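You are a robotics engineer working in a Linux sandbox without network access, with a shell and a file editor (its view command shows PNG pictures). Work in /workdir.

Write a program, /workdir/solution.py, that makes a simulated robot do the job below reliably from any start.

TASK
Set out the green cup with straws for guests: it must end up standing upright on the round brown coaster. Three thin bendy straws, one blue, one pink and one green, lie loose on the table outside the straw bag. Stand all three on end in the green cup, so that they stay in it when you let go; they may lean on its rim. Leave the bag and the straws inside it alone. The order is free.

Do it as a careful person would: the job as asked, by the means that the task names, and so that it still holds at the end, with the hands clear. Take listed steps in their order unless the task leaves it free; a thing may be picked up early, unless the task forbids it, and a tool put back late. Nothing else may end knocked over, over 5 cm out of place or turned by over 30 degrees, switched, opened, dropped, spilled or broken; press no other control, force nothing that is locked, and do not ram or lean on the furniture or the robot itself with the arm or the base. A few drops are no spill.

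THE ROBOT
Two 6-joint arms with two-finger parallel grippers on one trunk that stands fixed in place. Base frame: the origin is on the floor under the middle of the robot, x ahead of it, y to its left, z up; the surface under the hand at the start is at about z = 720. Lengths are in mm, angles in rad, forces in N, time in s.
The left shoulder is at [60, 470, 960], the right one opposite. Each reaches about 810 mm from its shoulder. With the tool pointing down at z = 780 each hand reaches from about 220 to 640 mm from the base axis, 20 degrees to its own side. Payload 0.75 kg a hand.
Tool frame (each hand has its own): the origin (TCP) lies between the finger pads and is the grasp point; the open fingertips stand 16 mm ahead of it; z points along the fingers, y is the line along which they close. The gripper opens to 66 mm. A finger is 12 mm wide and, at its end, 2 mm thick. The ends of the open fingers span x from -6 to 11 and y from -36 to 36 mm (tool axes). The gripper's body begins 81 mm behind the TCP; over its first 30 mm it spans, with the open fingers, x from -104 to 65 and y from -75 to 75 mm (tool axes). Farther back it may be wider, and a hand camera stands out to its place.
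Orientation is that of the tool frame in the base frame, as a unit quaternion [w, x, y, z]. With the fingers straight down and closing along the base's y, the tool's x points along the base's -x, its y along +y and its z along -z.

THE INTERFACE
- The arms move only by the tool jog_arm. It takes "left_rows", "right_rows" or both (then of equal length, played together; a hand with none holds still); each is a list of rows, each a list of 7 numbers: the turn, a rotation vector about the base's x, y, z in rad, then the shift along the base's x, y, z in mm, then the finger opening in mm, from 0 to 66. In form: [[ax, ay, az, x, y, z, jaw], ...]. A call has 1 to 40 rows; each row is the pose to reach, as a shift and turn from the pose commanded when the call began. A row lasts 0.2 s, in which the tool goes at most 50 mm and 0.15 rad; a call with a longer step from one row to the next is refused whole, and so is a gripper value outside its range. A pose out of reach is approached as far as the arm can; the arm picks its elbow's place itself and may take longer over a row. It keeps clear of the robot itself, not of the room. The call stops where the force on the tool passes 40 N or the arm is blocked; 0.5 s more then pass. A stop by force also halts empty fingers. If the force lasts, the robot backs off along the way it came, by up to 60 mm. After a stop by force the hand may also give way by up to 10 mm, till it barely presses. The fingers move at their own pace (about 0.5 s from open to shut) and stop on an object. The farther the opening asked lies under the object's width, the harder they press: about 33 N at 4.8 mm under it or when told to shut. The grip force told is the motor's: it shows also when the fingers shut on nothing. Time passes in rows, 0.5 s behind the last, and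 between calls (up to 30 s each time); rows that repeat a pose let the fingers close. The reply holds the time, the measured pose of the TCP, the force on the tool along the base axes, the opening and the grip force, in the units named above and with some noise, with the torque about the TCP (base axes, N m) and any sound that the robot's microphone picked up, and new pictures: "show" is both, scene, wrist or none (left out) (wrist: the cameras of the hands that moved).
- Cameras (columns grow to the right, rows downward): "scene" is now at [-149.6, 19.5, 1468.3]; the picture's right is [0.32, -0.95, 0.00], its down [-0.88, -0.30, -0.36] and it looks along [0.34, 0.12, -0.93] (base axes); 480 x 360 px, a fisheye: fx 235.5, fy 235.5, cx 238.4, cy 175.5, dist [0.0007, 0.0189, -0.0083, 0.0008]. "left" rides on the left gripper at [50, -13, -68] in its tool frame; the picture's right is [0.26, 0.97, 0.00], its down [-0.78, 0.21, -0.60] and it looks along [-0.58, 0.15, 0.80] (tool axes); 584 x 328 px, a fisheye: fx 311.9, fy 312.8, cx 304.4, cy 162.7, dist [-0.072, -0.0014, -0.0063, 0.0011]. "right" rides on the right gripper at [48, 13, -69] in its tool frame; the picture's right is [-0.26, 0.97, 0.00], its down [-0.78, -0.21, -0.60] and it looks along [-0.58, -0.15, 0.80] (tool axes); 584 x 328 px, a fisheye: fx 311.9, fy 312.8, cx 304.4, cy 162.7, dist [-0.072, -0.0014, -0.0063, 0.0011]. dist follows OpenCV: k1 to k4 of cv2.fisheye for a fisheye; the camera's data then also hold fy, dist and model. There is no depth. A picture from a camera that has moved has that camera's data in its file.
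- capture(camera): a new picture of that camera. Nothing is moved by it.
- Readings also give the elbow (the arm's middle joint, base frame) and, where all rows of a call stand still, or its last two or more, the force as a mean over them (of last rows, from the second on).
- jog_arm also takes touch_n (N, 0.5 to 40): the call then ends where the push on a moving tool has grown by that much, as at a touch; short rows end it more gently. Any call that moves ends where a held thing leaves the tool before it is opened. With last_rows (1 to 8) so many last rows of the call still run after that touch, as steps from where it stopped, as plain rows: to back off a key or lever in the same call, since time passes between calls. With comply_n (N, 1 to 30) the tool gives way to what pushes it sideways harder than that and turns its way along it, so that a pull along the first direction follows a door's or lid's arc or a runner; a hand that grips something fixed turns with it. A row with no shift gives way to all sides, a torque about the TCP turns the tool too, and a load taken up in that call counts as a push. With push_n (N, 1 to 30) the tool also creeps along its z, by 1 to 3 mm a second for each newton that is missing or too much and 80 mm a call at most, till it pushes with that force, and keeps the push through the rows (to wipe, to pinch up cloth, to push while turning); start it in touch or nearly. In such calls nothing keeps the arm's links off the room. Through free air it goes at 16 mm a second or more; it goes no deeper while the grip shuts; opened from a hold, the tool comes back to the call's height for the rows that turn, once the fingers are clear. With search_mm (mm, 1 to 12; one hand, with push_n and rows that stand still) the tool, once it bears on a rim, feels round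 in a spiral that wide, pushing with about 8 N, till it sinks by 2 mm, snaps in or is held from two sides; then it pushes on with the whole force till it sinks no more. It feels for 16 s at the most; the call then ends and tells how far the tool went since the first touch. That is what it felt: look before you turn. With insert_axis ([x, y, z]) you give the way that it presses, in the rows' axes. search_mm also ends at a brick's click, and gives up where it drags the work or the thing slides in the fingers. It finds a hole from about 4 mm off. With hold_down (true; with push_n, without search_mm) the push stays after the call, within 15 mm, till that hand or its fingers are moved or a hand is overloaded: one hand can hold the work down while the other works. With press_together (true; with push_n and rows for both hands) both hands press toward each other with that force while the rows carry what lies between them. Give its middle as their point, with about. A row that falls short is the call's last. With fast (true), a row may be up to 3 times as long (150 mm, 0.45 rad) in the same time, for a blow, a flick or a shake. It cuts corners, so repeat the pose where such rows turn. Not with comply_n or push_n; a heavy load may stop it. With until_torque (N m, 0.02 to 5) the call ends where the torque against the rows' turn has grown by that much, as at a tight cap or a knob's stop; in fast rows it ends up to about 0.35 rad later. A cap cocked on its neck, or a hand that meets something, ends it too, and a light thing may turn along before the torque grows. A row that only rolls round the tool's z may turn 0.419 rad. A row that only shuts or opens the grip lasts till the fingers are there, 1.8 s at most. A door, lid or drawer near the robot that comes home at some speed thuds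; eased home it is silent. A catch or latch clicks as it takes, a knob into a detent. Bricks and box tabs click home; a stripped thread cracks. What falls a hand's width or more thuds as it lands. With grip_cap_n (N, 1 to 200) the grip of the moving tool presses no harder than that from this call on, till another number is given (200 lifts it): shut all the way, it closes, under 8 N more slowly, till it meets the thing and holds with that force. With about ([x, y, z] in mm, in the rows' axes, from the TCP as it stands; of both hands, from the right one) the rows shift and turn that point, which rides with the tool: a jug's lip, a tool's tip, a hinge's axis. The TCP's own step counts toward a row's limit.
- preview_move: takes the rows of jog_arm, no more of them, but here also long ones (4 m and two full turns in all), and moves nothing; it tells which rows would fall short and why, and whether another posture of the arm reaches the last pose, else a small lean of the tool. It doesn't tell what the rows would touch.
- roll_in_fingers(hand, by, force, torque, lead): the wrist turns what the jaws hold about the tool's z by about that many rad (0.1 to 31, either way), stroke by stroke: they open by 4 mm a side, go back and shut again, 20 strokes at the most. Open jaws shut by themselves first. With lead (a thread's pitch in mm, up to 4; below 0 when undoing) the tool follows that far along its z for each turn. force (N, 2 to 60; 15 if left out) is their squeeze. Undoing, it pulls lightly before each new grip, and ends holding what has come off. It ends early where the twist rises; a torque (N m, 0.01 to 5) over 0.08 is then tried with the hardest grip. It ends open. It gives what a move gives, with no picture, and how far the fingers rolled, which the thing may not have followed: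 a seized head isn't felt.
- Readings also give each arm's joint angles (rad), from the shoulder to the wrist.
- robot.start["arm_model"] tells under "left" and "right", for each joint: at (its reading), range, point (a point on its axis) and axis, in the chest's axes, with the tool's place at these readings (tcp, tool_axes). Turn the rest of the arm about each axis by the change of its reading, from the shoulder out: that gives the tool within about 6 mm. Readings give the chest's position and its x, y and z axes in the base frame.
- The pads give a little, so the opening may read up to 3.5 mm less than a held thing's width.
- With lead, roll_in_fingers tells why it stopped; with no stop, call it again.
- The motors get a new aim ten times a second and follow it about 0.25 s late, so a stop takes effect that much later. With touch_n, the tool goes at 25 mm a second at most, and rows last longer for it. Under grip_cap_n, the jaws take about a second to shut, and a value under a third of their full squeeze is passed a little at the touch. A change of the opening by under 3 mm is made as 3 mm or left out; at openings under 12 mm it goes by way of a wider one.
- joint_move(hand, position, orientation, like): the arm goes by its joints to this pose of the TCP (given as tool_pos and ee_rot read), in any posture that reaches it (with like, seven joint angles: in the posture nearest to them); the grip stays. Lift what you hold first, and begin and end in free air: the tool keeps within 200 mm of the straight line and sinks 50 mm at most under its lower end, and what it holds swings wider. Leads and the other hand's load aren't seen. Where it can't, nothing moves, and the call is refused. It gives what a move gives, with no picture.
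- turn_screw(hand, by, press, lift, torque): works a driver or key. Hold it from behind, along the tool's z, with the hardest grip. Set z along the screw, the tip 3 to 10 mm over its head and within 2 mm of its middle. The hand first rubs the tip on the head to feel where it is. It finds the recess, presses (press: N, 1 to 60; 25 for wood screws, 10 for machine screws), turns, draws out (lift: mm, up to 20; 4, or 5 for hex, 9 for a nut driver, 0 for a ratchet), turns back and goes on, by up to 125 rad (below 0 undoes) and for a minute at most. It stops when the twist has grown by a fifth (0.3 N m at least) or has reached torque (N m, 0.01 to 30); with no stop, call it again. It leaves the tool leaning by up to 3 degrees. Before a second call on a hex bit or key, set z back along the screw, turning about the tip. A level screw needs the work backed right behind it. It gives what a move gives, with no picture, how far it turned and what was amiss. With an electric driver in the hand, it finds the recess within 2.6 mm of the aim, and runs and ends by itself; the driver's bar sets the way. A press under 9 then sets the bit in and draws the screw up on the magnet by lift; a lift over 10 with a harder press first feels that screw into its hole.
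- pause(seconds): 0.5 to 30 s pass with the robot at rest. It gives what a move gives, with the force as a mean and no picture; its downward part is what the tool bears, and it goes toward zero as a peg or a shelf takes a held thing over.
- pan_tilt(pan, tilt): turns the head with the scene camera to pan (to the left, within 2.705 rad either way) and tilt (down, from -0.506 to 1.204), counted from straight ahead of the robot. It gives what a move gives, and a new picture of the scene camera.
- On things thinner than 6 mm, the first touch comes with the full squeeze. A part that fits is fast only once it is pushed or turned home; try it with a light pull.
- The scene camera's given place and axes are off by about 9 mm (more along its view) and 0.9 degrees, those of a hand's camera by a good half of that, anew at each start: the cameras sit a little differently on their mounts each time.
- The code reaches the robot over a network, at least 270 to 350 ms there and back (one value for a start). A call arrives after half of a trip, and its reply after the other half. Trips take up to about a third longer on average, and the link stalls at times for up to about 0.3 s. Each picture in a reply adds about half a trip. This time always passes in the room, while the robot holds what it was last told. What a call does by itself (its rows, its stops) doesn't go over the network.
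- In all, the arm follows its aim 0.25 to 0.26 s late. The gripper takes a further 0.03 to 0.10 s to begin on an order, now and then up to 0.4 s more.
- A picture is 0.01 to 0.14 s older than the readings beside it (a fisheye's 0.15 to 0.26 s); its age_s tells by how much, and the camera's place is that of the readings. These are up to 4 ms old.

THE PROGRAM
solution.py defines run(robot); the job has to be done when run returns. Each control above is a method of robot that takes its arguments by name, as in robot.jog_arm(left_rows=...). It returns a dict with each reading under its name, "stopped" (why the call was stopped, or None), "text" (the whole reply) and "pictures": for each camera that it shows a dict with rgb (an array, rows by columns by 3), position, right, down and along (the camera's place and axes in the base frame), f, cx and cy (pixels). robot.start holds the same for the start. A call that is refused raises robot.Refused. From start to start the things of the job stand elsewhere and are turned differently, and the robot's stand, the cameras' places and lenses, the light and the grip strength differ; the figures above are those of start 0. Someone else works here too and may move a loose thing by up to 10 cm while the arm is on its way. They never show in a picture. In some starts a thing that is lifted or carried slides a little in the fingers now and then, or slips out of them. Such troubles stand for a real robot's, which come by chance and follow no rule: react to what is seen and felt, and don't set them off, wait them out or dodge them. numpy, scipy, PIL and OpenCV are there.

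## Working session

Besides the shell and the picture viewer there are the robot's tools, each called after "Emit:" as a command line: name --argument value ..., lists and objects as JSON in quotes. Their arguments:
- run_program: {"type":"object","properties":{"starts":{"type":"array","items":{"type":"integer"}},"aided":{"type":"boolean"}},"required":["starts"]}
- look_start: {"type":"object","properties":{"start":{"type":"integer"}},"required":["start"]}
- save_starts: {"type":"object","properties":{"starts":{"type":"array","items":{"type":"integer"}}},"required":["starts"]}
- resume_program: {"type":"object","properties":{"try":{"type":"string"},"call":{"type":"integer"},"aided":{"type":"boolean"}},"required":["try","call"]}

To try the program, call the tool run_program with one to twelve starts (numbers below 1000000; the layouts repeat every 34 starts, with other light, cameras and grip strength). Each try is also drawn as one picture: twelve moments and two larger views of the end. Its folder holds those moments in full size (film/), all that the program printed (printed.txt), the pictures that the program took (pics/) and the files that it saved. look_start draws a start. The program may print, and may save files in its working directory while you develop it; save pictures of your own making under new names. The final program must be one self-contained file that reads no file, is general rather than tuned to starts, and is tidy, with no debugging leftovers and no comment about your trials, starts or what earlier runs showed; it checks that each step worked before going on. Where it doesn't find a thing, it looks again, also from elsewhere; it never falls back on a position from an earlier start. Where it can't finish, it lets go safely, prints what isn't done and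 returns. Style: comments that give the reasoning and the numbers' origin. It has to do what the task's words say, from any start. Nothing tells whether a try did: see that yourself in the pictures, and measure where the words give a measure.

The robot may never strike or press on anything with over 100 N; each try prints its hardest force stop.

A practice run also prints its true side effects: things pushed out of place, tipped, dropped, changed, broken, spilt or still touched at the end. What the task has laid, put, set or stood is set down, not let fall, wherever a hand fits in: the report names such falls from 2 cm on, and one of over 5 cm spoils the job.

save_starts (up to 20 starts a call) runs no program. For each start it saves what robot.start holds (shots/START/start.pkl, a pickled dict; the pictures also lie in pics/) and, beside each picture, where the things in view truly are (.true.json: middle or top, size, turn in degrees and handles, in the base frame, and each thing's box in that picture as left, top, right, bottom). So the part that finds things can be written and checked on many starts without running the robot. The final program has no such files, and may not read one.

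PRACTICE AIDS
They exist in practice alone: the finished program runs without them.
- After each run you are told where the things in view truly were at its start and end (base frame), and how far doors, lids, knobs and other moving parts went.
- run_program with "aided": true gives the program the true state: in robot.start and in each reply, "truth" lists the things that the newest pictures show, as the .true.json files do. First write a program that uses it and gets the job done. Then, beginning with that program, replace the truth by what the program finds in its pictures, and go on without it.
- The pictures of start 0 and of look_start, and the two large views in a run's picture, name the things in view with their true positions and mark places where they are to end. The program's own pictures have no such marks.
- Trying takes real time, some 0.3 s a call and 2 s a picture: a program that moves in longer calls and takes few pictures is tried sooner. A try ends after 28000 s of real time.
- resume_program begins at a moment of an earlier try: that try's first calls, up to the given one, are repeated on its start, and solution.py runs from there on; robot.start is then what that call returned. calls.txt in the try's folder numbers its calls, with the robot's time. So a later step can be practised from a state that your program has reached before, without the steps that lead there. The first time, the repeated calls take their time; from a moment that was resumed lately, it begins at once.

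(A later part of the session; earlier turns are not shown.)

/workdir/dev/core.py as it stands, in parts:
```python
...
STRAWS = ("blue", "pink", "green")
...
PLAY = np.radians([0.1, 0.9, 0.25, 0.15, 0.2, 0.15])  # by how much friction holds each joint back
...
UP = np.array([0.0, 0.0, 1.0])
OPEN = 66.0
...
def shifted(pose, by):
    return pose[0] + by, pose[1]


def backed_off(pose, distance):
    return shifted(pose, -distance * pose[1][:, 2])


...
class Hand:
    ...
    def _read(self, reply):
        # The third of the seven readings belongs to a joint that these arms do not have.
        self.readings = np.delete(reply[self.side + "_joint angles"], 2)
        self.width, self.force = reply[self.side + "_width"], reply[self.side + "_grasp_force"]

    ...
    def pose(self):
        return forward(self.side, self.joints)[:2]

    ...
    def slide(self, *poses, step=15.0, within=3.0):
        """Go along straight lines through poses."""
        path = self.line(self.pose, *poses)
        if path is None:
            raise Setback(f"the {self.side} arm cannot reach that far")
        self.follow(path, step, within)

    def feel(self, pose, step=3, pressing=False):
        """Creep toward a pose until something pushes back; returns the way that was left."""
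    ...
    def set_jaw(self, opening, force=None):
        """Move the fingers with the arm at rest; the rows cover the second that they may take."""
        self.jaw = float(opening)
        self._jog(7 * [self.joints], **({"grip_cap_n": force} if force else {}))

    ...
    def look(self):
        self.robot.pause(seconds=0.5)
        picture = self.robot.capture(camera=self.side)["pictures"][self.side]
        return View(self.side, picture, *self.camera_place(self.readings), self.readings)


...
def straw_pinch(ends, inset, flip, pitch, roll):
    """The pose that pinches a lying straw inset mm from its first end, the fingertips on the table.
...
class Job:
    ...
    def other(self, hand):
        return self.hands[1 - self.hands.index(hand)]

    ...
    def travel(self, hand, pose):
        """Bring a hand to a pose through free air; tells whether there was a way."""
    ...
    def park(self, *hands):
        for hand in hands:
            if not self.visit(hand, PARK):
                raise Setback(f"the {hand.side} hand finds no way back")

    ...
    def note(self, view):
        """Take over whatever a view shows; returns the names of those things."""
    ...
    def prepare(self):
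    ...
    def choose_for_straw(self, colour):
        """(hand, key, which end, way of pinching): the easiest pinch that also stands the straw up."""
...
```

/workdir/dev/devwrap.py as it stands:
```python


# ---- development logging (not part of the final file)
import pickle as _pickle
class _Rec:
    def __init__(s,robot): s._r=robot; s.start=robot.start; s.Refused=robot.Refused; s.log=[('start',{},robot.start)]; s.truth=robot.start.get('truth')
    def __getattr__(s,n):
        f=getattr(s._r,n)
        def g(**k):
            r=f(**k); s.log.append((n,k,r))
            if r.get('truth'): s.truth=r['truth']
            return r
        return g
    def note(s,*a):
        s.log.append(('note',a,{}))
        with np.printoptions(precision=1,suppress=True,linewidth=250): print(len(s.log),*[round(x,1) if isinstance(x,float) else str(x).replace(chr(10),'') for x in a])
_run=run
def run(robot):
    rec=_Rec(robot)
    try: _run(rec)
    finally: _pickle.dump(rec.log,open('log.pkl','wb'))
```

Emit:
run_program --starts '[6]' --aided true

```text
start 6: the program ran to its end; ended at 332 s after 203 calls; force stops 1, the hardest at 40 N; side effects: spare straw broken; spare straw broken; picture: runs/019_start6/film.png
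truly, at the start (base frame, mm): green straw cup middle [609.0, 166.0, 772.0], turned -102.0 degrees; coaster middle [492.0, -28.0, 723.0], turned -47.0 degrees; short bendy straw middle [365.0, 156.0, 723.0], turned -72.0 degrees; short bendy straw middle [321.0, -25.0, 723.0], turned -4.0 degrees; short bendy straw middle [294.0, -190.0, 723.0], turned -90.0 degrees; near loop of the green cup middle [574.0, 206.0, 793.0], turned to 0.0 degrees (shut 0.0, open 160.0); tumbler middle [544.0, -300.0, 766.0], turned -90.0 degrees; tumbler middle [654.0, -290.0, 766.0], turned -90.0 degrees; straw bag middle [704.0, 332.0, 731.0]
truly, at the end (base frame, mm): green straw cup middle [609.0, 166.0, 772.0], turned -102.0 degrees; coaster middle [492.0, -28.0, 723.0], turned -47.0 degrees; short bendy straw middle [366.0, 163.0, 723.0], turned -73.0 degrees; green cup top [601.0, 167.0, 724.0], turned -102.0 degrees; short bendy straw middle [322.0, -21.0, 722.0], turned -3.0 degrees; short bendy straw middle [298.0, -188.0, 722.0], turned -90.0 degrees; tumbler middle [544.0, -300.0, 766.0], turned -90.0 degrees; tumbler middle [654.0, -290.0, 766.0], turned -90.0 degrees; far loop of the green cup middle [628.0, 128.0, 793.0], turned to 0.0 degrees (shut 0.0, open 160.0)
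truly, parts that move: near loop of the green cup turns from 0 (shut) to 160 (open) degrees: 0 at the start, 0 to 0 on the way, 0 at the end; far loop of the green cup turns from 0 (shut) to 160 (open) degrees: 0 at the start, 0 to 0 on the way, 0 at the end
0 left [25. -1.  0.  0.]
    p2,0,-1.6 16.2/0.0[16] 11.7/1.9[16] 15.1/0.0[20] 11.7/4.0[21] 15.9/0.0[1] 9.6/0.0[1] 15.9/0.0[0] 10.9/0.0[1] 16.1/0.0[-0] 10.1/0.1[1] 16.2/0.0[0] 8.6/0.0[2] 15.6/0.0[2] 10.7/0.0[2] 15.7/0.1[2] 9.5/0.4[5] 15.3/0.0[5] 8.8/0.4[7] 15.7/0.0[7] 11.1/1.0[8] p-1,7,-1.3 z723 aim 6.3: 6.8/1.8[12] z723 ease 6.6/2.4[10]z723 6.6/1.7[8]z723 6.5/0.8[5]z723 6.4/0.4[2]z723 6.2/0.4[-2]z723 6.2/1.0[-2]z724 6.2/0.8[-4]z724 6.2/0.4[-4]z724 6.2/0.2[-4]z725 6.2/0.8[-7]z726 6.2/0.6[-8]z726 6.2/0.8[-9]z727 6.2/0.5[-8]z728 6.2/0.6[-9]z729 p5,4,-4.6
1 right [25.  1.  0.  0.]
    p0,-3,-2.0 16.9/3.1[10] 11.8/3.3[12] 16.6/2.5[13] 10.3/3.4[11] 16.6/0.5[12] 10.7/4.6[15] p1,-5,-1.4 z723 aim 5.5: 7.0/5.5[18] z723 ease 5.9/1.5[11]z722 p2,-5,-1.8
2 right [25. -1.  0.  0.]
    p2,-0,-1.2 15.3/0.1[18] 11.2/0.1[15] 16.4/0.6[19] 11.8/4.6[19] 15.7/0.0[17] 10.7/3.8[18] 14.6/0.1[23] 12.6/6.4[23] p0,-5,-1.5 z723 aim 5.3: 6.6/4.9[20] z723 ease 4.9/0.1[16]z722 p-2,-3,-1.0
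```

```bash
cd /workdir/dev; cat > e9.py <<'E'
def run(robot):
    def jaw(a): 
        r=robot.jog_arm(left_rows=[[0,0,0,0,0,0,float(a)]],right_rows=[[0,0,0,0,0,0,float(a)]]); return f"{r['left_width']}|{r['right_width']}"
    for seq in ((66,12,6),(66,11,6),(66,20,6),(66,40,20,12,6),(66,0,12,6),(66,0,20,6),(66,0,66,20,6),(66,6,20,6,20,6,20,6),(66,8,20,8,20,8,20,6),(66,20,23,20,23,20,23,20,23,20,23,20,6),(66,20,12,20,12,20,12,20,6)):
        print(seq,*[' '.join(jaw(a) for a in seq)+' //' for rep in range(2)])
E
cp e9.py ../solution.py
```

```text
(no output)
```

Emit:
run_program --starts '[6,2]' --aided true

```text
start 6: the program ran to its end; ended at 176 s after 130 calls; force stops 0; side effects: none; picture: runs/020_start6/film.png
truly, at the start (base frame, mm): green straw cup middle [609.0, 166.0, 772.0], turned -102.0 degrees; coaster middle [492.0, -28.0, 723.0], turned -47.0 degrees; short bendy straw middle [365.0, 156.0, 723.0], turned -72.0 degrees; short bendy straw middle [321.0, -25.0, 723.0], turned -4.0 degrees; short bendy straw middle [294.0, -190.0, 723.0], turned -90.0 degrees; near loop of the green cup middle [574.0, 206.0, 793.0], turned to 0.0 degrees (shut 0.0, open 160.0); tumbler middle [544.0, -300.0, 766.0], turned -90.0 degrees; tumbler middle [654.0, -290.0, 766.0], turned -90.0 degrees; straw bag middle [704.0, 332.0, 731.0]
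truly, at the end (base frame, mm): green straw cup middle [609.0, 166.0, 772.0], turned -102.0 degrees; coaster middle [492.0, -28.0, 723.0], turned -47.0 degrees; short bendy straw middle [365.0, 156.0, 723.0], turned -72.0 degrees; short bendy straw middle [321.0, -25.0, 723.0], turned -4.0 degrees; short bendy straw middle [294.0, -190.0, 723.0], turned -90.0 degrees; near loop of the green cup middle [574.0, 206.0, 793.0], turned to 0.0 degrees (shut 0.0, open 160.0); tumbler middle [544.0, -300.0, 766.0], turned -90.0 degrees; tumbler middle [654.0, -290.0, 766.0], turned -90.0 degrees; straw bag middle [704.0, 332.0, 731.0]
truly, parts that move: near loop of the green cup turns from 0 (shut) to 160 (open) degrees: 0 at the start, 0 to 0 on the way, 0 at the end
(66, 12, 6) 66.0|66.0 12.0|12.0 6.1|5.9 // 66.0|66.0 11.8|12.0 5.7|5.9 //
(66, 11, 6) 65.7|66.0 10.5|11.1 6.9|6.2 // 66.0|65.7 11.1|11.3 6.1|6.5 //
(66, 20, 6) 65.8|65.9 20.4|20.0 6.8|6.0 // 66.0|66.0 20.2|20.2 6.1|6.1 //
(66, 40, 20, 12, 6) 66.0|66.0 40.0|40.0 20.0|20.0 12.0|12.0 6.0|6.0 // 66.0|66.0 40.0|40.0 20.0|20.0 12.0|12.0 6.0|5.9 //
(66, 0, 12, 6) 66.0|66.0 0.0|0.0 12.0|12.0 6.0|6.0 // 66.0|65.9 0.0|0.0 12.0|12.0 6.0|6.0 //
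(66, 0, 20, 6) 66.0|66.0 0.0|0.0 20.0|20.0 6.0|6.0 // 65.7|66.0 0.0|0.0 20.0|20.0 6.0|6.0 //
(66, 0, 66, 20, 6) 66.0|66.0 0.0|0.0 66.0|65.7 20.0|19.8 5.9|5.5 // 65.9|66.0 0.0|0.0 66.0|65.5 20.2|20.5 6.1|6.9 //
(66, 6, 20, 6, 20, 6, 20, 6) 66.0|66.0 5.9|5.7 19.9|19.8 5.9|5.3 19.9|20.3 5.7|6.8 19.8|19.8 5.5|5.5 // 66.0|65.7 5.3|4.9 20.3|20.0 6.8|6.0 19.8|20.0 5.3|6.1 20.3|20.2 6.6|6.2 //
(66, 8, 20, 8, 20, 8, 20, 6) 65.9|66.0 7.5|7.7 19.6|19.8 7.2|7.3 20.2|20.3 8.3|8.7 20.3|19.8 6.6|5.5 // 66.0|66.0 7.9|7.9 19.9|19.9 7.9|7.9 19.9|19.9 7.7|7.7 19.8|19.8 5.5|5.5 //
(66, 20, 23, 20, 23, 20, 23, 20, 23, 20, 23, 20, 6) 65.7|65.9 19.6|19.8 22.6|22.8 19.6|19.8 22.6|22.8 19.6|19.8 22.6|22.8 19.6|19.8 22.6|22.8 19.6|19.8 22.6|22.8 19.6|19.8 5.2|5.7 // 66.0|66.0 19.8|20.0 22.8|23.0 19.8|20.0 22.8|23.0 19.8|20.0 22.8|23.0 19.8|20.0 22.8|23.0 19.8|20.0 22.8|23.0 19.8|20.0 5.5|5.9 //
(66, 20, 12, 20, 12, 20, 12, 20, 6) 65.9|65.7 19.9|19.8 12.0|11.7 19.9|19.8 12.0|11.7 19.9|19.8 12.0|11.7 19.9|19.8 5.9|5.5 // 65.8|65.8 19.8|20.5 11.8|12.5 19.8|20.5 11.8|12.5 19.8|20.5 11.8|12.5 19.8|20.5 5.7|6.9 //

start 2: the program ran to its end; ended at 174 s after 130 calls; force stops 0; side effects: none; picture: runs/020_start2/film.png
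truly, at the start (base frame, mm): green straw cup middle [678.0, 142.0, 772.0], turned 141.0 degrees; coaster middle [481.0, -5.0, 723.0], turned 63.0 degrees; short bendy straw middle [386.0, 235.0, 723.0], turned 69.0 degrees; green cup top [682.0, 149.0, 724.0], turned 141.0 degrees; short bendy straw middle [341.0, 38.0, 723.0], turned 50.0 degrees; short bendy straw middle [292.0, -140.0, 723.0], turned -90.0 degrees; tumbler middle [542.0, -250.0, 766.0], turned -90.0 degrees; straw bag middle [654.0, 382.0, 731.0]; tumbler middle [652.0, -240.0, 766.0], turned -90.0 degrees; teaspoon middle [522.0, -370.0, 727.0], turned -10.0 degrees
truly, at the end (base frame, mm): green straw cup middle [678.0, 142.0, 772.0], turned 141.0 degrees; coaster middle [481.0, -5.0, 723.0], turned 63.0 degrees; short bendy straw middle [386.0, 235.0, 723.0], turned 69.0 degrees; green cup top [682.0, 149.0, 724.0], turned 141.0 degrees; short bendy straw middle [341.0, 38.0, 723.0], turned 50.0 degrees; short bendy straw middle [292.0, -140.0, 723.0], turned -90.0 degrees; tumbler middle [542.0, -250.0, 766.0], turned -90.0 degrees; straw bag middle [654.0, 382.0, 731.0]; tumbler middle [652.0, -240.0, 766.0], turned -90.0 degrees; teaspoon middle [522.0, -370.0, 727.0], turned -10.0 degrees
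(66, 12, 6) 66.1|66.1 11.6|12.5 5.2|6.7 // 66.1|66.1 12.5|11.9 6.7|6.1 //
(66, 11, 6) 66.1|66.1 11.0|11.3 6.1|6.7 // 65.8|66.1 11.3|11.3 6.4|6.7 //
(66, 20, 6) 65.8|65.8 20.3|19.7 6.7|5.5 // 66.1|66.1 20.0|20.0 6.1|6.1 //
(66, 40, 20, 12, 6) 66.1|65.8 40.0|40.0 20.0|20.0 11.9|11.9 6.1|5.8 // 66.1|65.8 40.0|39.7 20.0|19.7 11.9|11.9 6.1|5.5 //
(66, 0, 12, 6) 65.5|65.5 0.0|0.0 11.9|11.9 6.1|6.1 // 65.8|66.1 0.0|0.0 11.9|11.9 6.1|6.1 //
(66, 0, 20, 6) 65.8|65.8 0.0|0.0 20.0|20.0 6.1|6.1 // 65.5|66.1 0.0|0.0 20.0|20.0 6.1|6.1 //
(66, 0, 66, 20, 6) 65.8|66.1 0.0|0.0 66.1|65.8 20.3|20.0 6.7|6.1 // 65.8|65.5 0.0|0.0 65.8|65.8 20.3|20.3 6.4|6.4 //
(66, 6, 20, 6, 20, 6, 20, 6) 66.1|66.1 6.1|6.7 20.0|19.7 6.4|5.5 20.3|20.6 6.4|7.0 19.4|20.0 4.9|5.8 // 66.1|65.5 6.1|6.4 20.0|20.3 6.1|6.7 20.0|19.7 6.1|5.5 20.0|20.6 6.1|7.0 //
(66, 8, 20, 8, 20, 8, 20, 6) 66.1|65.5 9.0|8.1 20.0|20.0 7.8|7.8 19.7|20.0 7.5|7.8 20.3|20.0 7.0|5.8 // 65.8|65.8 7.8|7.5 19.7|19.7 7.5|7.0 19.7|20.0 7.2|8.4 20.3|20.3 6.4|6.4 //
(66, 20, 23, 20, 23, 20, 23, 20, 23, 20, 23, 20, 6) 66.1|65.5 20.3|20.0 23.5|22.9 20.3|20.0 23.5|22.9 20.3|20.0 23.5|22.9 20.3|20.0 23.5|22.9 20.3|20.0 23.5|22.9 20.3|20.0 6.7|6.1 // 65.8|66.1 20.0|20.0 23.2|23.2 20.0|20.0 23.2|23.2 20.0|20.0 23.2|23.2 20.0|20.0 23.2|23.2 20.0|20.0 23.2|23.2 20.0|20.0 6.4|6.1 //
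(66, 20, 12, 20, 12, 20, 12, 20, 6) 65.8|66.1 20.6|20.3 11.6|12.5 19.7|20.3 11.6|12.5 19.7|20.3 11.6|12.5 19.7|20.3 5.2|6.7 // 65.5|65.8 20.0|20.6 12.2|11.6 20.0|19.7 12.2|11.6 20.0|19.7 12.2|11.6 20.0|19.7 6.1|5.2 //
```

```bash
cd /workdir/dev; cat > e10.py <<'E'
def state(robot,mid):
    T=robot.capture(camera='scene')['truth']; T=T['things'] if isinstance(T,dict) else T
    T=[t for t in T if t['name']=='short bendy straw']
    if not T: return None
    t=min(T,key=lambda t:math.dist(t['centre'][:2],mid[:2]))
    return t if math.dist(t['centre'][:2],mid[:2])<40 else None
def run(robot):
    job = Job(robot); job.prepare(); job.insertion_plans=lambda *a:[(0,0)]
    def jaw(hand,a):
        hand.jaw=float(a); r=robot.jog_arm(**{hand.side+'_rows':[[0,0,0,0,0,0,hand.jaw]]*2}); hand._read(r)
        return f'{hand.width}/{hand.force}'+('S' if r['stopped'] else '')
    for mode,colour in enumerate(STRAWS):
      try:
        hand, key, order, way = job.choose_for_straw(colour)
        ends = job.lying[colour][::order]
        job.park(job.other(hand))
        job.travel(hand, backed_off(straw_pinch(ends, *way), 90)); job.note(hand.look())
        ends = min(job.lying[colour], job.lying[colour][::-1], key=lambda e: math.dist(e[0], ends[0]))
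        grip = straw_pinch(ends, *way); hand.feel(backed_off(grip, 35), 8)
        o=[mode,hand.side]; z=lambda:'%.1f'%(hand.pose[0]-grip[0])[2]
        for rep in range(5):
            jaw(hand,0); jaw(hand,20); w=hand.width
            hand.feel(backed_off(grip, 12)); hand.feel(backed_off(grip, -4), pressing=True); o.append(f'\n   {w} z{z()}:{hand.width}')
            hand.lead=np.clip(hand.lead,-PLAY,PLAY)
            hand.feel(shifted(hand.pose,(1,1.5,2)[mode]*UP)); o.append(f'z{z()}:{hand.width}')
            o.append(jaw(hand,6)); rest=hand.pose
            hand.feel(shifted(rest,6*UP),1); hand.feel(shifted(rest,20*UP)); o.append(f'up {hand.width}/{hand.force}')
            s=state(robot,ends.mean(0)); o.append('?' if s is None else f"Z{s['centre'][2]:.0f} t{s['tilt']}")
            if s and s['centre'][2]<722.6: o.append('CRUSHED'); break
            if s and s['centre'][2]>724: hand.feel(shifted(rest,8*UP)); hand.feel(shifted(rest,2*UP))
            jaw(hand,20); hand.feel(backed_off(grip, 35), 8)
        print(*o)
        jaw(hand,20); hand.slide(backed_off(grip,60),within=10); hand.set_jaw(OPEN)
      except Setback as e: print(e)
E
cat core.py e10.py devwrap.py > ../solution.py
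```

```text
(no output)
```

Emit:
run_program --starts '[6,2]' --aided true

```text
start 6: the program ran to its end; ended at 336 s after 159 calls; force stops 0; side effects: spare straw broken; spare straw broken; spare straw broken; picture: runs/021_start6/film.png
truly, at the start (base frame, mm): green straw cup middle [609.0, 166.0, 772.0], turned -102.0 degrees; coaster middle [492.0, -28.0, 723.0], turned -47.0 degrees; short bendy straw middle [365.0, 156.0, 723.0], turned -72.0 degrees; short bendy straw middle [321.0, -25.0, 723.0], turned -4.0 degrees; short bendy straw middle [294.0, -190.0, 723.0], turned -90.0 degrees; near loop of the green cup middle [574.0, 206.0, 793.0], turned to 0.0 degrees (shut 0.0, open 160.0); tumbler middle [544.0, -300.0, 766.0], turned -90.0 degrees; tumbler middle [654.0, -290.0, 766.0], turned -90.0 degrees; straw bag middle [704.0, 332.0, 731.0]
truly, at the end (base frame, mm): green straw cup middle [609.0, 166.0, 772.0], turned -102.0 degrees; coaster middle [492.0, -28.0, 723.0], turned -47.0 degrees; short bendy straw middle [366.0, 149.0, 722.0], turned -73.0 degrees; green cup top [601.0, 167.0, 724.0], turned -102.0 degrees; short bendy straw middle [320.0, -27.0, 722.0], turned -5.0 degrees; short bendy straw middle [297.0, -189.0, 722.0], turned -90.0 degrees; tumbler middle [544.0, -300.0, 766.0], turned -90.0 degrees; tumbler middle [654.0, -290.0, 766.0], turned -90.0 degrees; teaspoon middle [524.0, -420.0, 727.0], turned -10.0 degrees; far loop of the green cup middle [628.0, 128.0, 793.0], turned to 0.0 degrees (shut 0.0, open 160.0); near loop of the green cup middle [574.0, 206.0, 793.0], turned to 0.0 degrees (shut 0.0, open 160.0)
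truly, parts that move: near loop of the green cup turns from 0 (shut) to 160 (open) degrees: 0 at the start, 0 to 0 on the way, 0 at the end; far loop of the green cup turns from 0 (shut) to 160 (open) degrees: 0 at the start, 0 to 0 on the way, 0 at the end
0 left 
   20.0 z1.7:20.0 z1.7:19.8 6.1/0.9 up 6.0/0.7 Z735 t2 
   20.0 z1.3:19.8 z2.0:20.0 6.2/0.7 up 6.2/0.6 Z740 t5 
   20.0 z1.1:19.5 z1.6:19.9 6.1/0.7 up 6.1/0.8 Z737 t13 
   20.0 z1.9:20.2 z1.9:20.2 6.0/0.0 up 6.1/0.1 Z722 t12 CRUSHED
1 right 
   20.0 z1.4:20.5 z2.8:20.0 6.2/0.5 up 6.2/0.7 Z734 t3 
   20.0 z1.5:21.4 z1.5:20.4 7.0/0.8 up 5.5/0.0 Z722 t25 CRUSHED
2 right 
   20.0 z1.3:19.2 z1.9:20.0 5.6/0.1 up 5.6/0.2 Z722 t0 CRUSHED

start 2: the program ran to its end; ended at 329 s after 161 calls; force stops 0; side effects: spare straw broken; spare straw broken; picture: runs/021_start2/film.png
truly, at the start (base frame, mm): green straw cup middle [678.0, 142.0, 772.0], turned 141.0 degrees; coaster middle [481.0, -5.0, 723.0], turned 63.0 degrees; short bendy straw middle [386.0, 235.0, 723.0], turned 69.0 degrees; green cup top [682.0, 149.0, 724.0], turned 141.0 degrees; short bendy straw middle [341.0, 38.0, 723.0], turned 50.0 degrees; short bendy straw middle [292.0, -140.0, 723.0], turned -90.0 degrees; tumbler middle [542.0, -250.0, 766.0], turned -90.0 degrees; straw bag middle [654.0, 382.0, 731.0]; tumbler middle [652.0, -240.0, 766.0], turned -90.0 degrees; teaspoon middle [522.0, -370.0, 727.0], turned -10.0 degrees
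truly, at the end (base frame, mm): green straw cup middle [678.0, 142.0, 772.0], turned 141.0 degrees; coaster middle [481.0, -5.0, 723.0], turned 63.0 degrees; short bendy straw middle [384.0, 236.0, 722.0], turned 69.0 degrees; short bendy straw middle [342.0, 37.0, 722.0], turned 51.0 degrees; short bendy straw middle [291.0, -137.0, 723.0], turned -90.0 degrees; tumbler middle [542.0, -250.0, 766.0], turned -90.0 degrees; teaspoon middle [522.0, -370.0, 727.0], turned -10.0 degrees; tumbler middle [652.0, -240.0, 766.0], turned -90.0 degrees; tumbler middle [657.0, -340.0, 766.0], turned -90.0 degrees
truly, parts that move: far loop of the green cup turns from 0 (shut) to 160 (open) degrees: 0 at the start, 0 to 0 on the way, 0 at the end
0 left 
   20.0 z1.5:20.9 z1.7:20.3 6.1/0.0 up 6.7/0.0 Z722 t18 CRUSHED
1 left 
   20.0 z1.5:18.8 z2.0:20.3 5.8/0.1 up 5.8/0.0 Z722 t16 CRUSHED
2 right 
   20.0 z-0.1:20.3 z-0.5:20.0 6.1/0.5 up 6.1/0.3 Z742 t1 
   20.0 z-0.4:19.1 z-0.1:20.0 6.1/0.7 up 6.1/0.5 Z742 t1 
   20.0 z-0.5:19.4 z-0.5:19.7 6.1/0.5 up 6.1/0.0 Z744 t1 
   20.0 z-0.4:20.3 z0.2:20.0 6.1/0.7 up 6.1/0.7 Z742 t0 
   20.0 z-0.4:19.7 z-0.4:20.0 6.1/0.8 up 6.1/0.4 Z742 t1
```

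```bash
cd /workdir/dev; ls; wc -l p*.py; cat p1_head.py p3_hand.py
```

```text
ba.py
base.py
cal.py
cal2.py
col.py
core.py
devwrap.py
dr.py
dr2.py
e1.py
e10.py
e2.py
e3.py
e4.py
e5.py
e6.py
e7.py
e8.py
e9.py
expbase.py
fing.py
fr.py
fr2.py
g.py
gl.py
lib.py
mk.sh
o1.txt
o2.txt
orn.py
p1_head.py
p2_view.py
p3_hand.py
p4_cal.py
p5_plan.py
p6_job.py
q.py
t_cal.py
t_plan.py
view.py
  124 p1_head.py
  240 p2_view.py
  143 p3_hand.py
  132 p4_cal.py
  164 p5_plan.py
  350 p6_job.py
 1153 total
"""Set the green cup on the cork coaster and stand the three loose straws in it.

Lengths are in mm and angles in rad, in the base frame unless a name says otherwise.
"""
import math
from collections import Counter
from itertools import product

import cv2
import numpy as np
from scipy.ndimage import map_coordinates
from scipy.optimize import least_squares
from scipy.spatial.transform import Rotation

# ---------------------------------------------------------------------------------------------
# The things of the job (sizes as measured on them)

TABLE = 720.0
CUP_RADIUS, CUP_HEIGHT, CUP_WALL, CUP_FLOOR = 42.5, 103.0, 2.5, 4.0
COASTER_RADIUS, COASTER_HEIGHT = 50.0, 6.0
SHAPE = {"cup": (CUP_RADIUS, CUP_HEIGHT), "coaster": (COASTER_RADIUS, COASTER_HEIGHT)}
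# The cup's outside bears a purple figure and, at these angles round from it, two loops.
FIGURE_REACH, FIGURE_HEIGHT = 54.0, 69.0
ORNAMENTS = np.radians([0.0, -36.0, 144.0])
GLASS_RADIUS, GLASS_HEIGHT = 38.5, 92.0
STRAW_LENGTH, STRAW_RADIUS = 197.0, 3.0
STRAWS = ("blue", "pink", "green")
# Hues in degrees, once the table's own colour is taken for white (see View).
HUE = {"coaster": 5, "cup": 60, "green": 125, "blue": 172, "figure": 227, "pink": 318}

# ---------------------------------------------------------------------------------------------
# The robot (link lengths and ranges as in robot.start["arm_model"])

SIDES = ("left", "right")
OTHER = {"left": "right", "right": "left"}
OUTWARD = {"left": 1.0, "right": -1.0}
UPPER_ARM, FOREARM, HAND, CRANK = 305.85, 300.0, 199.7, 0.196
# The joints' ranges less 0.1; the elbow and the wrist also keep away from their straight
# postures, near which a small step of the tool takes a large one of the joints.
JOINT_LOW = np.array([-2.95, -1.7, 0.6, -2.95, 0.25, -2.95])
JOINT_HIGH = np.array([2.95, 1.12, 3.0, 2.95, 2.1, 2.95])
PLAY = np.radians([0.1, 0.9, 0.25, 0.15, 0.2, 0.15])  # by how much friction holds each joint back
FLANGE = np.array([[0.0, 0, 1], [0, 1, 0], [-1, 0, 0]])  # tool axes in the last link's axes
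DOWN = np.diag([-1.0, 1.0, -1.0])                        # fingers down, camera facing ahead
UP = np.array([0.0, 0.0, 1.0])
OPEN = 66.0
# Outlines of the fingertips as the hand's camera sees them (tool x and z on the gripping face): a
# point of the upper edge, the two corners of the end, a point of the lower edge.
NEAR_FINGER = np.array([[20.5, -17.0], [8.5, 16.0], [-1.7, 16.0], [-3.5, 2.0]])
FAR_FINGER = np.array([[13.8, -7.0], [8.5, 16.0], [-1.7, 16.0], [-5.2, 0.5]])


def rot_x(a):
    c, s = math.cos(a), math.sin(a)
    return np.array([[1, 0, 0], [0, c, -s], [0, s, c]])


def rot_y(a):
    c, s = math.cos(a), math.sin(a)
    return np.array([[c, 0, s], [0, 1, 0], [-s, 0, c]])


def rot_z(a):
    c, s = math.cos(a), math.sin(a)
    return np.array([[c, -s, 0], [s, c, 0], [0, 0, 1]])


def turn(vector):
    """Rotation matrix of a rotation vector."""
    return cv2.Rodrigues(np.array(vector, float))[0]


def turn_vector(matrix):
    return Rotation.from_matrix(matrix).as_rotvec()


def unit(v):
    return v / np.linalg.norm(v, axis=-1, keepdims=True)


def heading(angle):
    return np.array([math.cos(angle), math.sin(angle), 0.0])


def wrap(angle):
    return (angle + math.pi) % (2 * math.pi) - math.pi


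def tool_axes(yaw, pitch=0.0, roll=0.0):
    """Fingers down with the camera facing along yaw; pitch swings them that way, roll sideways."""
    return rot_z(yaw) @ rot_y(-pitch) @ rot_x(roll) @ DOWN


def shoulder(side):
    return np.array([60.0, 470.0 * OUTWARD[side], 960.0])


def forward(side, q):
    """TCP, tool axes, elbow and wrist for six joint angles (the left arm mirrors the right)."""
    s = -OUTWARD[side]
    waist = rot_z(s * q[0])
    elbow = shoulder(side) + UPPER_ARM * (waist @ rot_y(q[1] + CRANK))[:, 2]
    forearm = waist @ rot_y(q[1] + q[2] - math.pi / 2)
    wrist = elbow + FOREARM * forearm[:, 0]
    axes = forearm @ rot_x(s * q[3]) @ rot_y(q[4]) @ rot_x(s * q[5]) @ FLANGE
    return wrist + HAND * axes[:, 2], axes, elbow, wrist


def inverse(side, tcp, axes):
    """Joint angles with the elbow up and the wrist bent forward, or None beyond reach."""
    s = -OUTWARD[side]
    x, y, z = tcp - HAND * axes[:, 2] - shoulder(side)
    span = math.sqrt(x * x + y * y + z * z)
    if not 120 < span < UPPER_ARM + FOREARM - 1:
        return None
    yaw, rise = math.atan2(y, x), math.asin(z / span)
    lift = math.acos((UPPER_ARM**2 + span**2 - FOREARM**2) / (2 * UPPER_ARM * span)) + rise
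    droop = math.acos((FOREARM**2 + span**2 - UPPER_ARM**2) / (2 * FOREARM * span)) - rise
    m = (rot_z(yaw) @ rot_y(droop)).T @ axes @ FLANGE.T
    return np.array([s * yaw, math.pi / 2 - lift - CRANK, droop + lift + CRANK,
                     s * math.atan2(m[1, 0], -m[2, 0]), math.acos(max(-1, min(1, m[0, 0]))),
                     s * math.atan2(m[0, 1], m[0, 2])])



# ---------------------------------------------------------------------------------------------
# Moving an arm. A pose is a pair (TCP, tool axes); a path is a list of joint angles.

class Setback(Exception):
    """A step did not work out; the job then looks afresh and tries again."""


def shifted(pose, by):
    return pose[0] + by, pose[1]


def backed_off(pose, distance):
    return shifted(pose, -distance * pose[1][:, 2])


def separation(a, b):
    """Distance and angle between two poses."""
    cosine = (np.trace(a[1].T @ b[1]) - 1) / 2
    return np.linalg.norm(a[0] - b[0]), math.acos(max(-1, min(1, cosine)))


def paced(side, path, step):
    """The path cut into rows of at most step mm, leaving room under the limits of a row."""
    fine = np.vstack([np.linspace(a, b, 2 + int(np.abs(b - a).max() / 0.05))
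                      for a, b in zip(path, path[1:])])
    poses = [forward(side, q) for q in fine]
    moves = np.array([separation(a, b) for a, b in zip(poses, poses[1:])]) / (step, step / 320)
    swings = np.abs(np.diff(fine, axis=0)).max(1) / (step / 200)
    clock = np.cumsum(np.r_[0, np.maximum(moves.max(1), swings) + 1e-9])
    ticks = np.linspace(0, clock[-1], math.ceil(clock[-1]) + 1)[1:]
    return np.stack([np.interp(ticks, clock, angles) for angles in fine.T], 1)


class Hand:
    """One arm: where it truly is, and how to steer it in spite of the friction in its joints."""

    def __init__(self, robot, side):
        self.robot, self.side = robot, side
        self.offsets = np.zeros(6)  # true joint angles less the readings; found by calibrate()
        self.lead = np.zeros(6)     # commanded joint angles less the readings
        self.jaw = OPEN
        self.straw = None           # points along a held straw, in the tool frame
        self._read(robot.start)
        (tcp, axes), (origin, camera) = self.pose, stated_place(robot.start["pictures"][side])
        self.mount = (origin - tcp) @ axes, axes.T @ camera  # the camera in the tool frame

    def _read(self, reply):
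        # The third of the seven readings belongs to a joint that these arms do not have.
        self.readings = np.delete(reply[self.side + "_joint angles"], 2)
        self.width, self.force = reply[self.side + "_width"], reply[self.side + "_grasp_force"]

    @property
    def joints(self):
        return self.readings + self.offsets

    @property
    def pose(self):
        return forward(self.side, self.joints)[:2]

    def reach(self, pose):
        """Joint angles for a pose, or None where they would come close to a limit."""
        q = inverse(self.side, *pose)
        if q is not None and np.all((JOINT_LOW < q - self.offsets) & (q - self.offsets < JOINT_HIGH)):
            return q
        return None

    def line(self, *poses):
        """The path along straight lines through poses, or None if the arm cannot follow it."""
        path = []
        for a, b in zip(poses, poses[1:]):
            distance, angle = separation(a, b)
            swing = turn_vector(b[1] @ a[1].T)
            for part in np.linspace(0, 1, 2 + int(max(distance / 20, angle / 0.1))):
                q = self.reach((a[0] + part * (b[0] - a[0]), turn(part * swing) @ a[1]))
                if q is None or (path and np.abs(q - path[-1]).max() > 0.5):
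                    return None
                path.append(q)
        return path

    def _jog(self, aims, pressing=False, **options):
        """One call through the given joint angles; returns why it was stopped, or None."""
        tcp, axes = forward(self.side, self.readings + self.lead)[:2]
        rows, last, lead = [], self.joints, self.lead
        for q in aims:
            # A joint trails its command by its play, so the command leads in the way it turns.
            lead, last = np.clip(lead + 6 * (q - last), -PLAY, PLAY), q
            aim = forward(self.side, q - self.offsets + lead)
            rows.append([*turn_vector(aim[1] @ axes.T).tolist(), *(aim[0] - tcp).tolist(), self.jaw])
        reply = self.robot.jog_arm(**{self.side + "_rows": rows}, **options)
        self._read(reply)
        # A stop sets the command back to where the tool is.
        self.lead = np.zeros(6) if reply["stopped"] else last + lead - self.joints
        if not pressing:
            self.lead = np.clip(self.lead, -PLAY, PLAY)
        return reply["stopped"]

    def follow(self, path, step=26.0, within=6.0):
        """Go along a path through free air and come to rest near its end."""
        aims = list(paced(self.side, [self.joints, *path], step))
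        calls = [aims[k:k + 38] for k in range(0, len(aims), 38)]
        goal = forward(self.side, aims[-1])
        for call in calls + 3 * [None]:
            distance, angle = separation(self.pose, goal)
            if call is None and distance < within and angle < within / 150:
                return
            call = call or list(paced(self.side, [self.joints, aims[-1]], 3))[:38]
            stopped = self._jog(call + call[-1:])
            if stopped:
                raise Setback(f"the {self.side} arm was stopped ({stopped})")
        if separation(self.pose, goal)[0] > 15:
            raise Setback(f"the {self.side} arm did not arrive")

    def slide(self, *poses, step=15.0, within=3.0):
        """Go along straight lines through poses."""
        path = self.line(self.pose, *poses)
        if path is None:
            raise Setback(f"the {self.side} arm cannot reach that far")
        self.follow(path, step, within)

    def feel(self, pose, step=3, pressing=False):
        """Creep toward a pose until something pushes back; returns the way that was left."""
        path = self.line(self.pose, pose)
        if path is None:
            raise Setback(f"the {self.side} arm cannot reach that far")
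        aims = list(paced(self.side, path, step))[:39]
        self._jog(aims + aims[-1:], pressing)
        return separation(self.pose, pose)[0]

    def set_jaw(self, opening, force=None):
        """Move the fingers with the arm at rest; the rows cover the second that they may take."""
        self.jaw = float(opening)
        self._jog(7 * [self.joints], **({"grip_cap_n": force} if force else {}))

    def camera_place(self, readings):
        tcp, axes = forward(self.side, readings + self.offsets)[:2]
        return tcp + axes @ self.mount[0], axes @ self.mount[1]

    def look(self):
        self.robot.pause(seconds=0.5)
        picture = self.robot.capture(camera=self.side)["pictures"][self.side]
        return View(self.side, picture, *self.camera_place(self.readings), self.readings)
```

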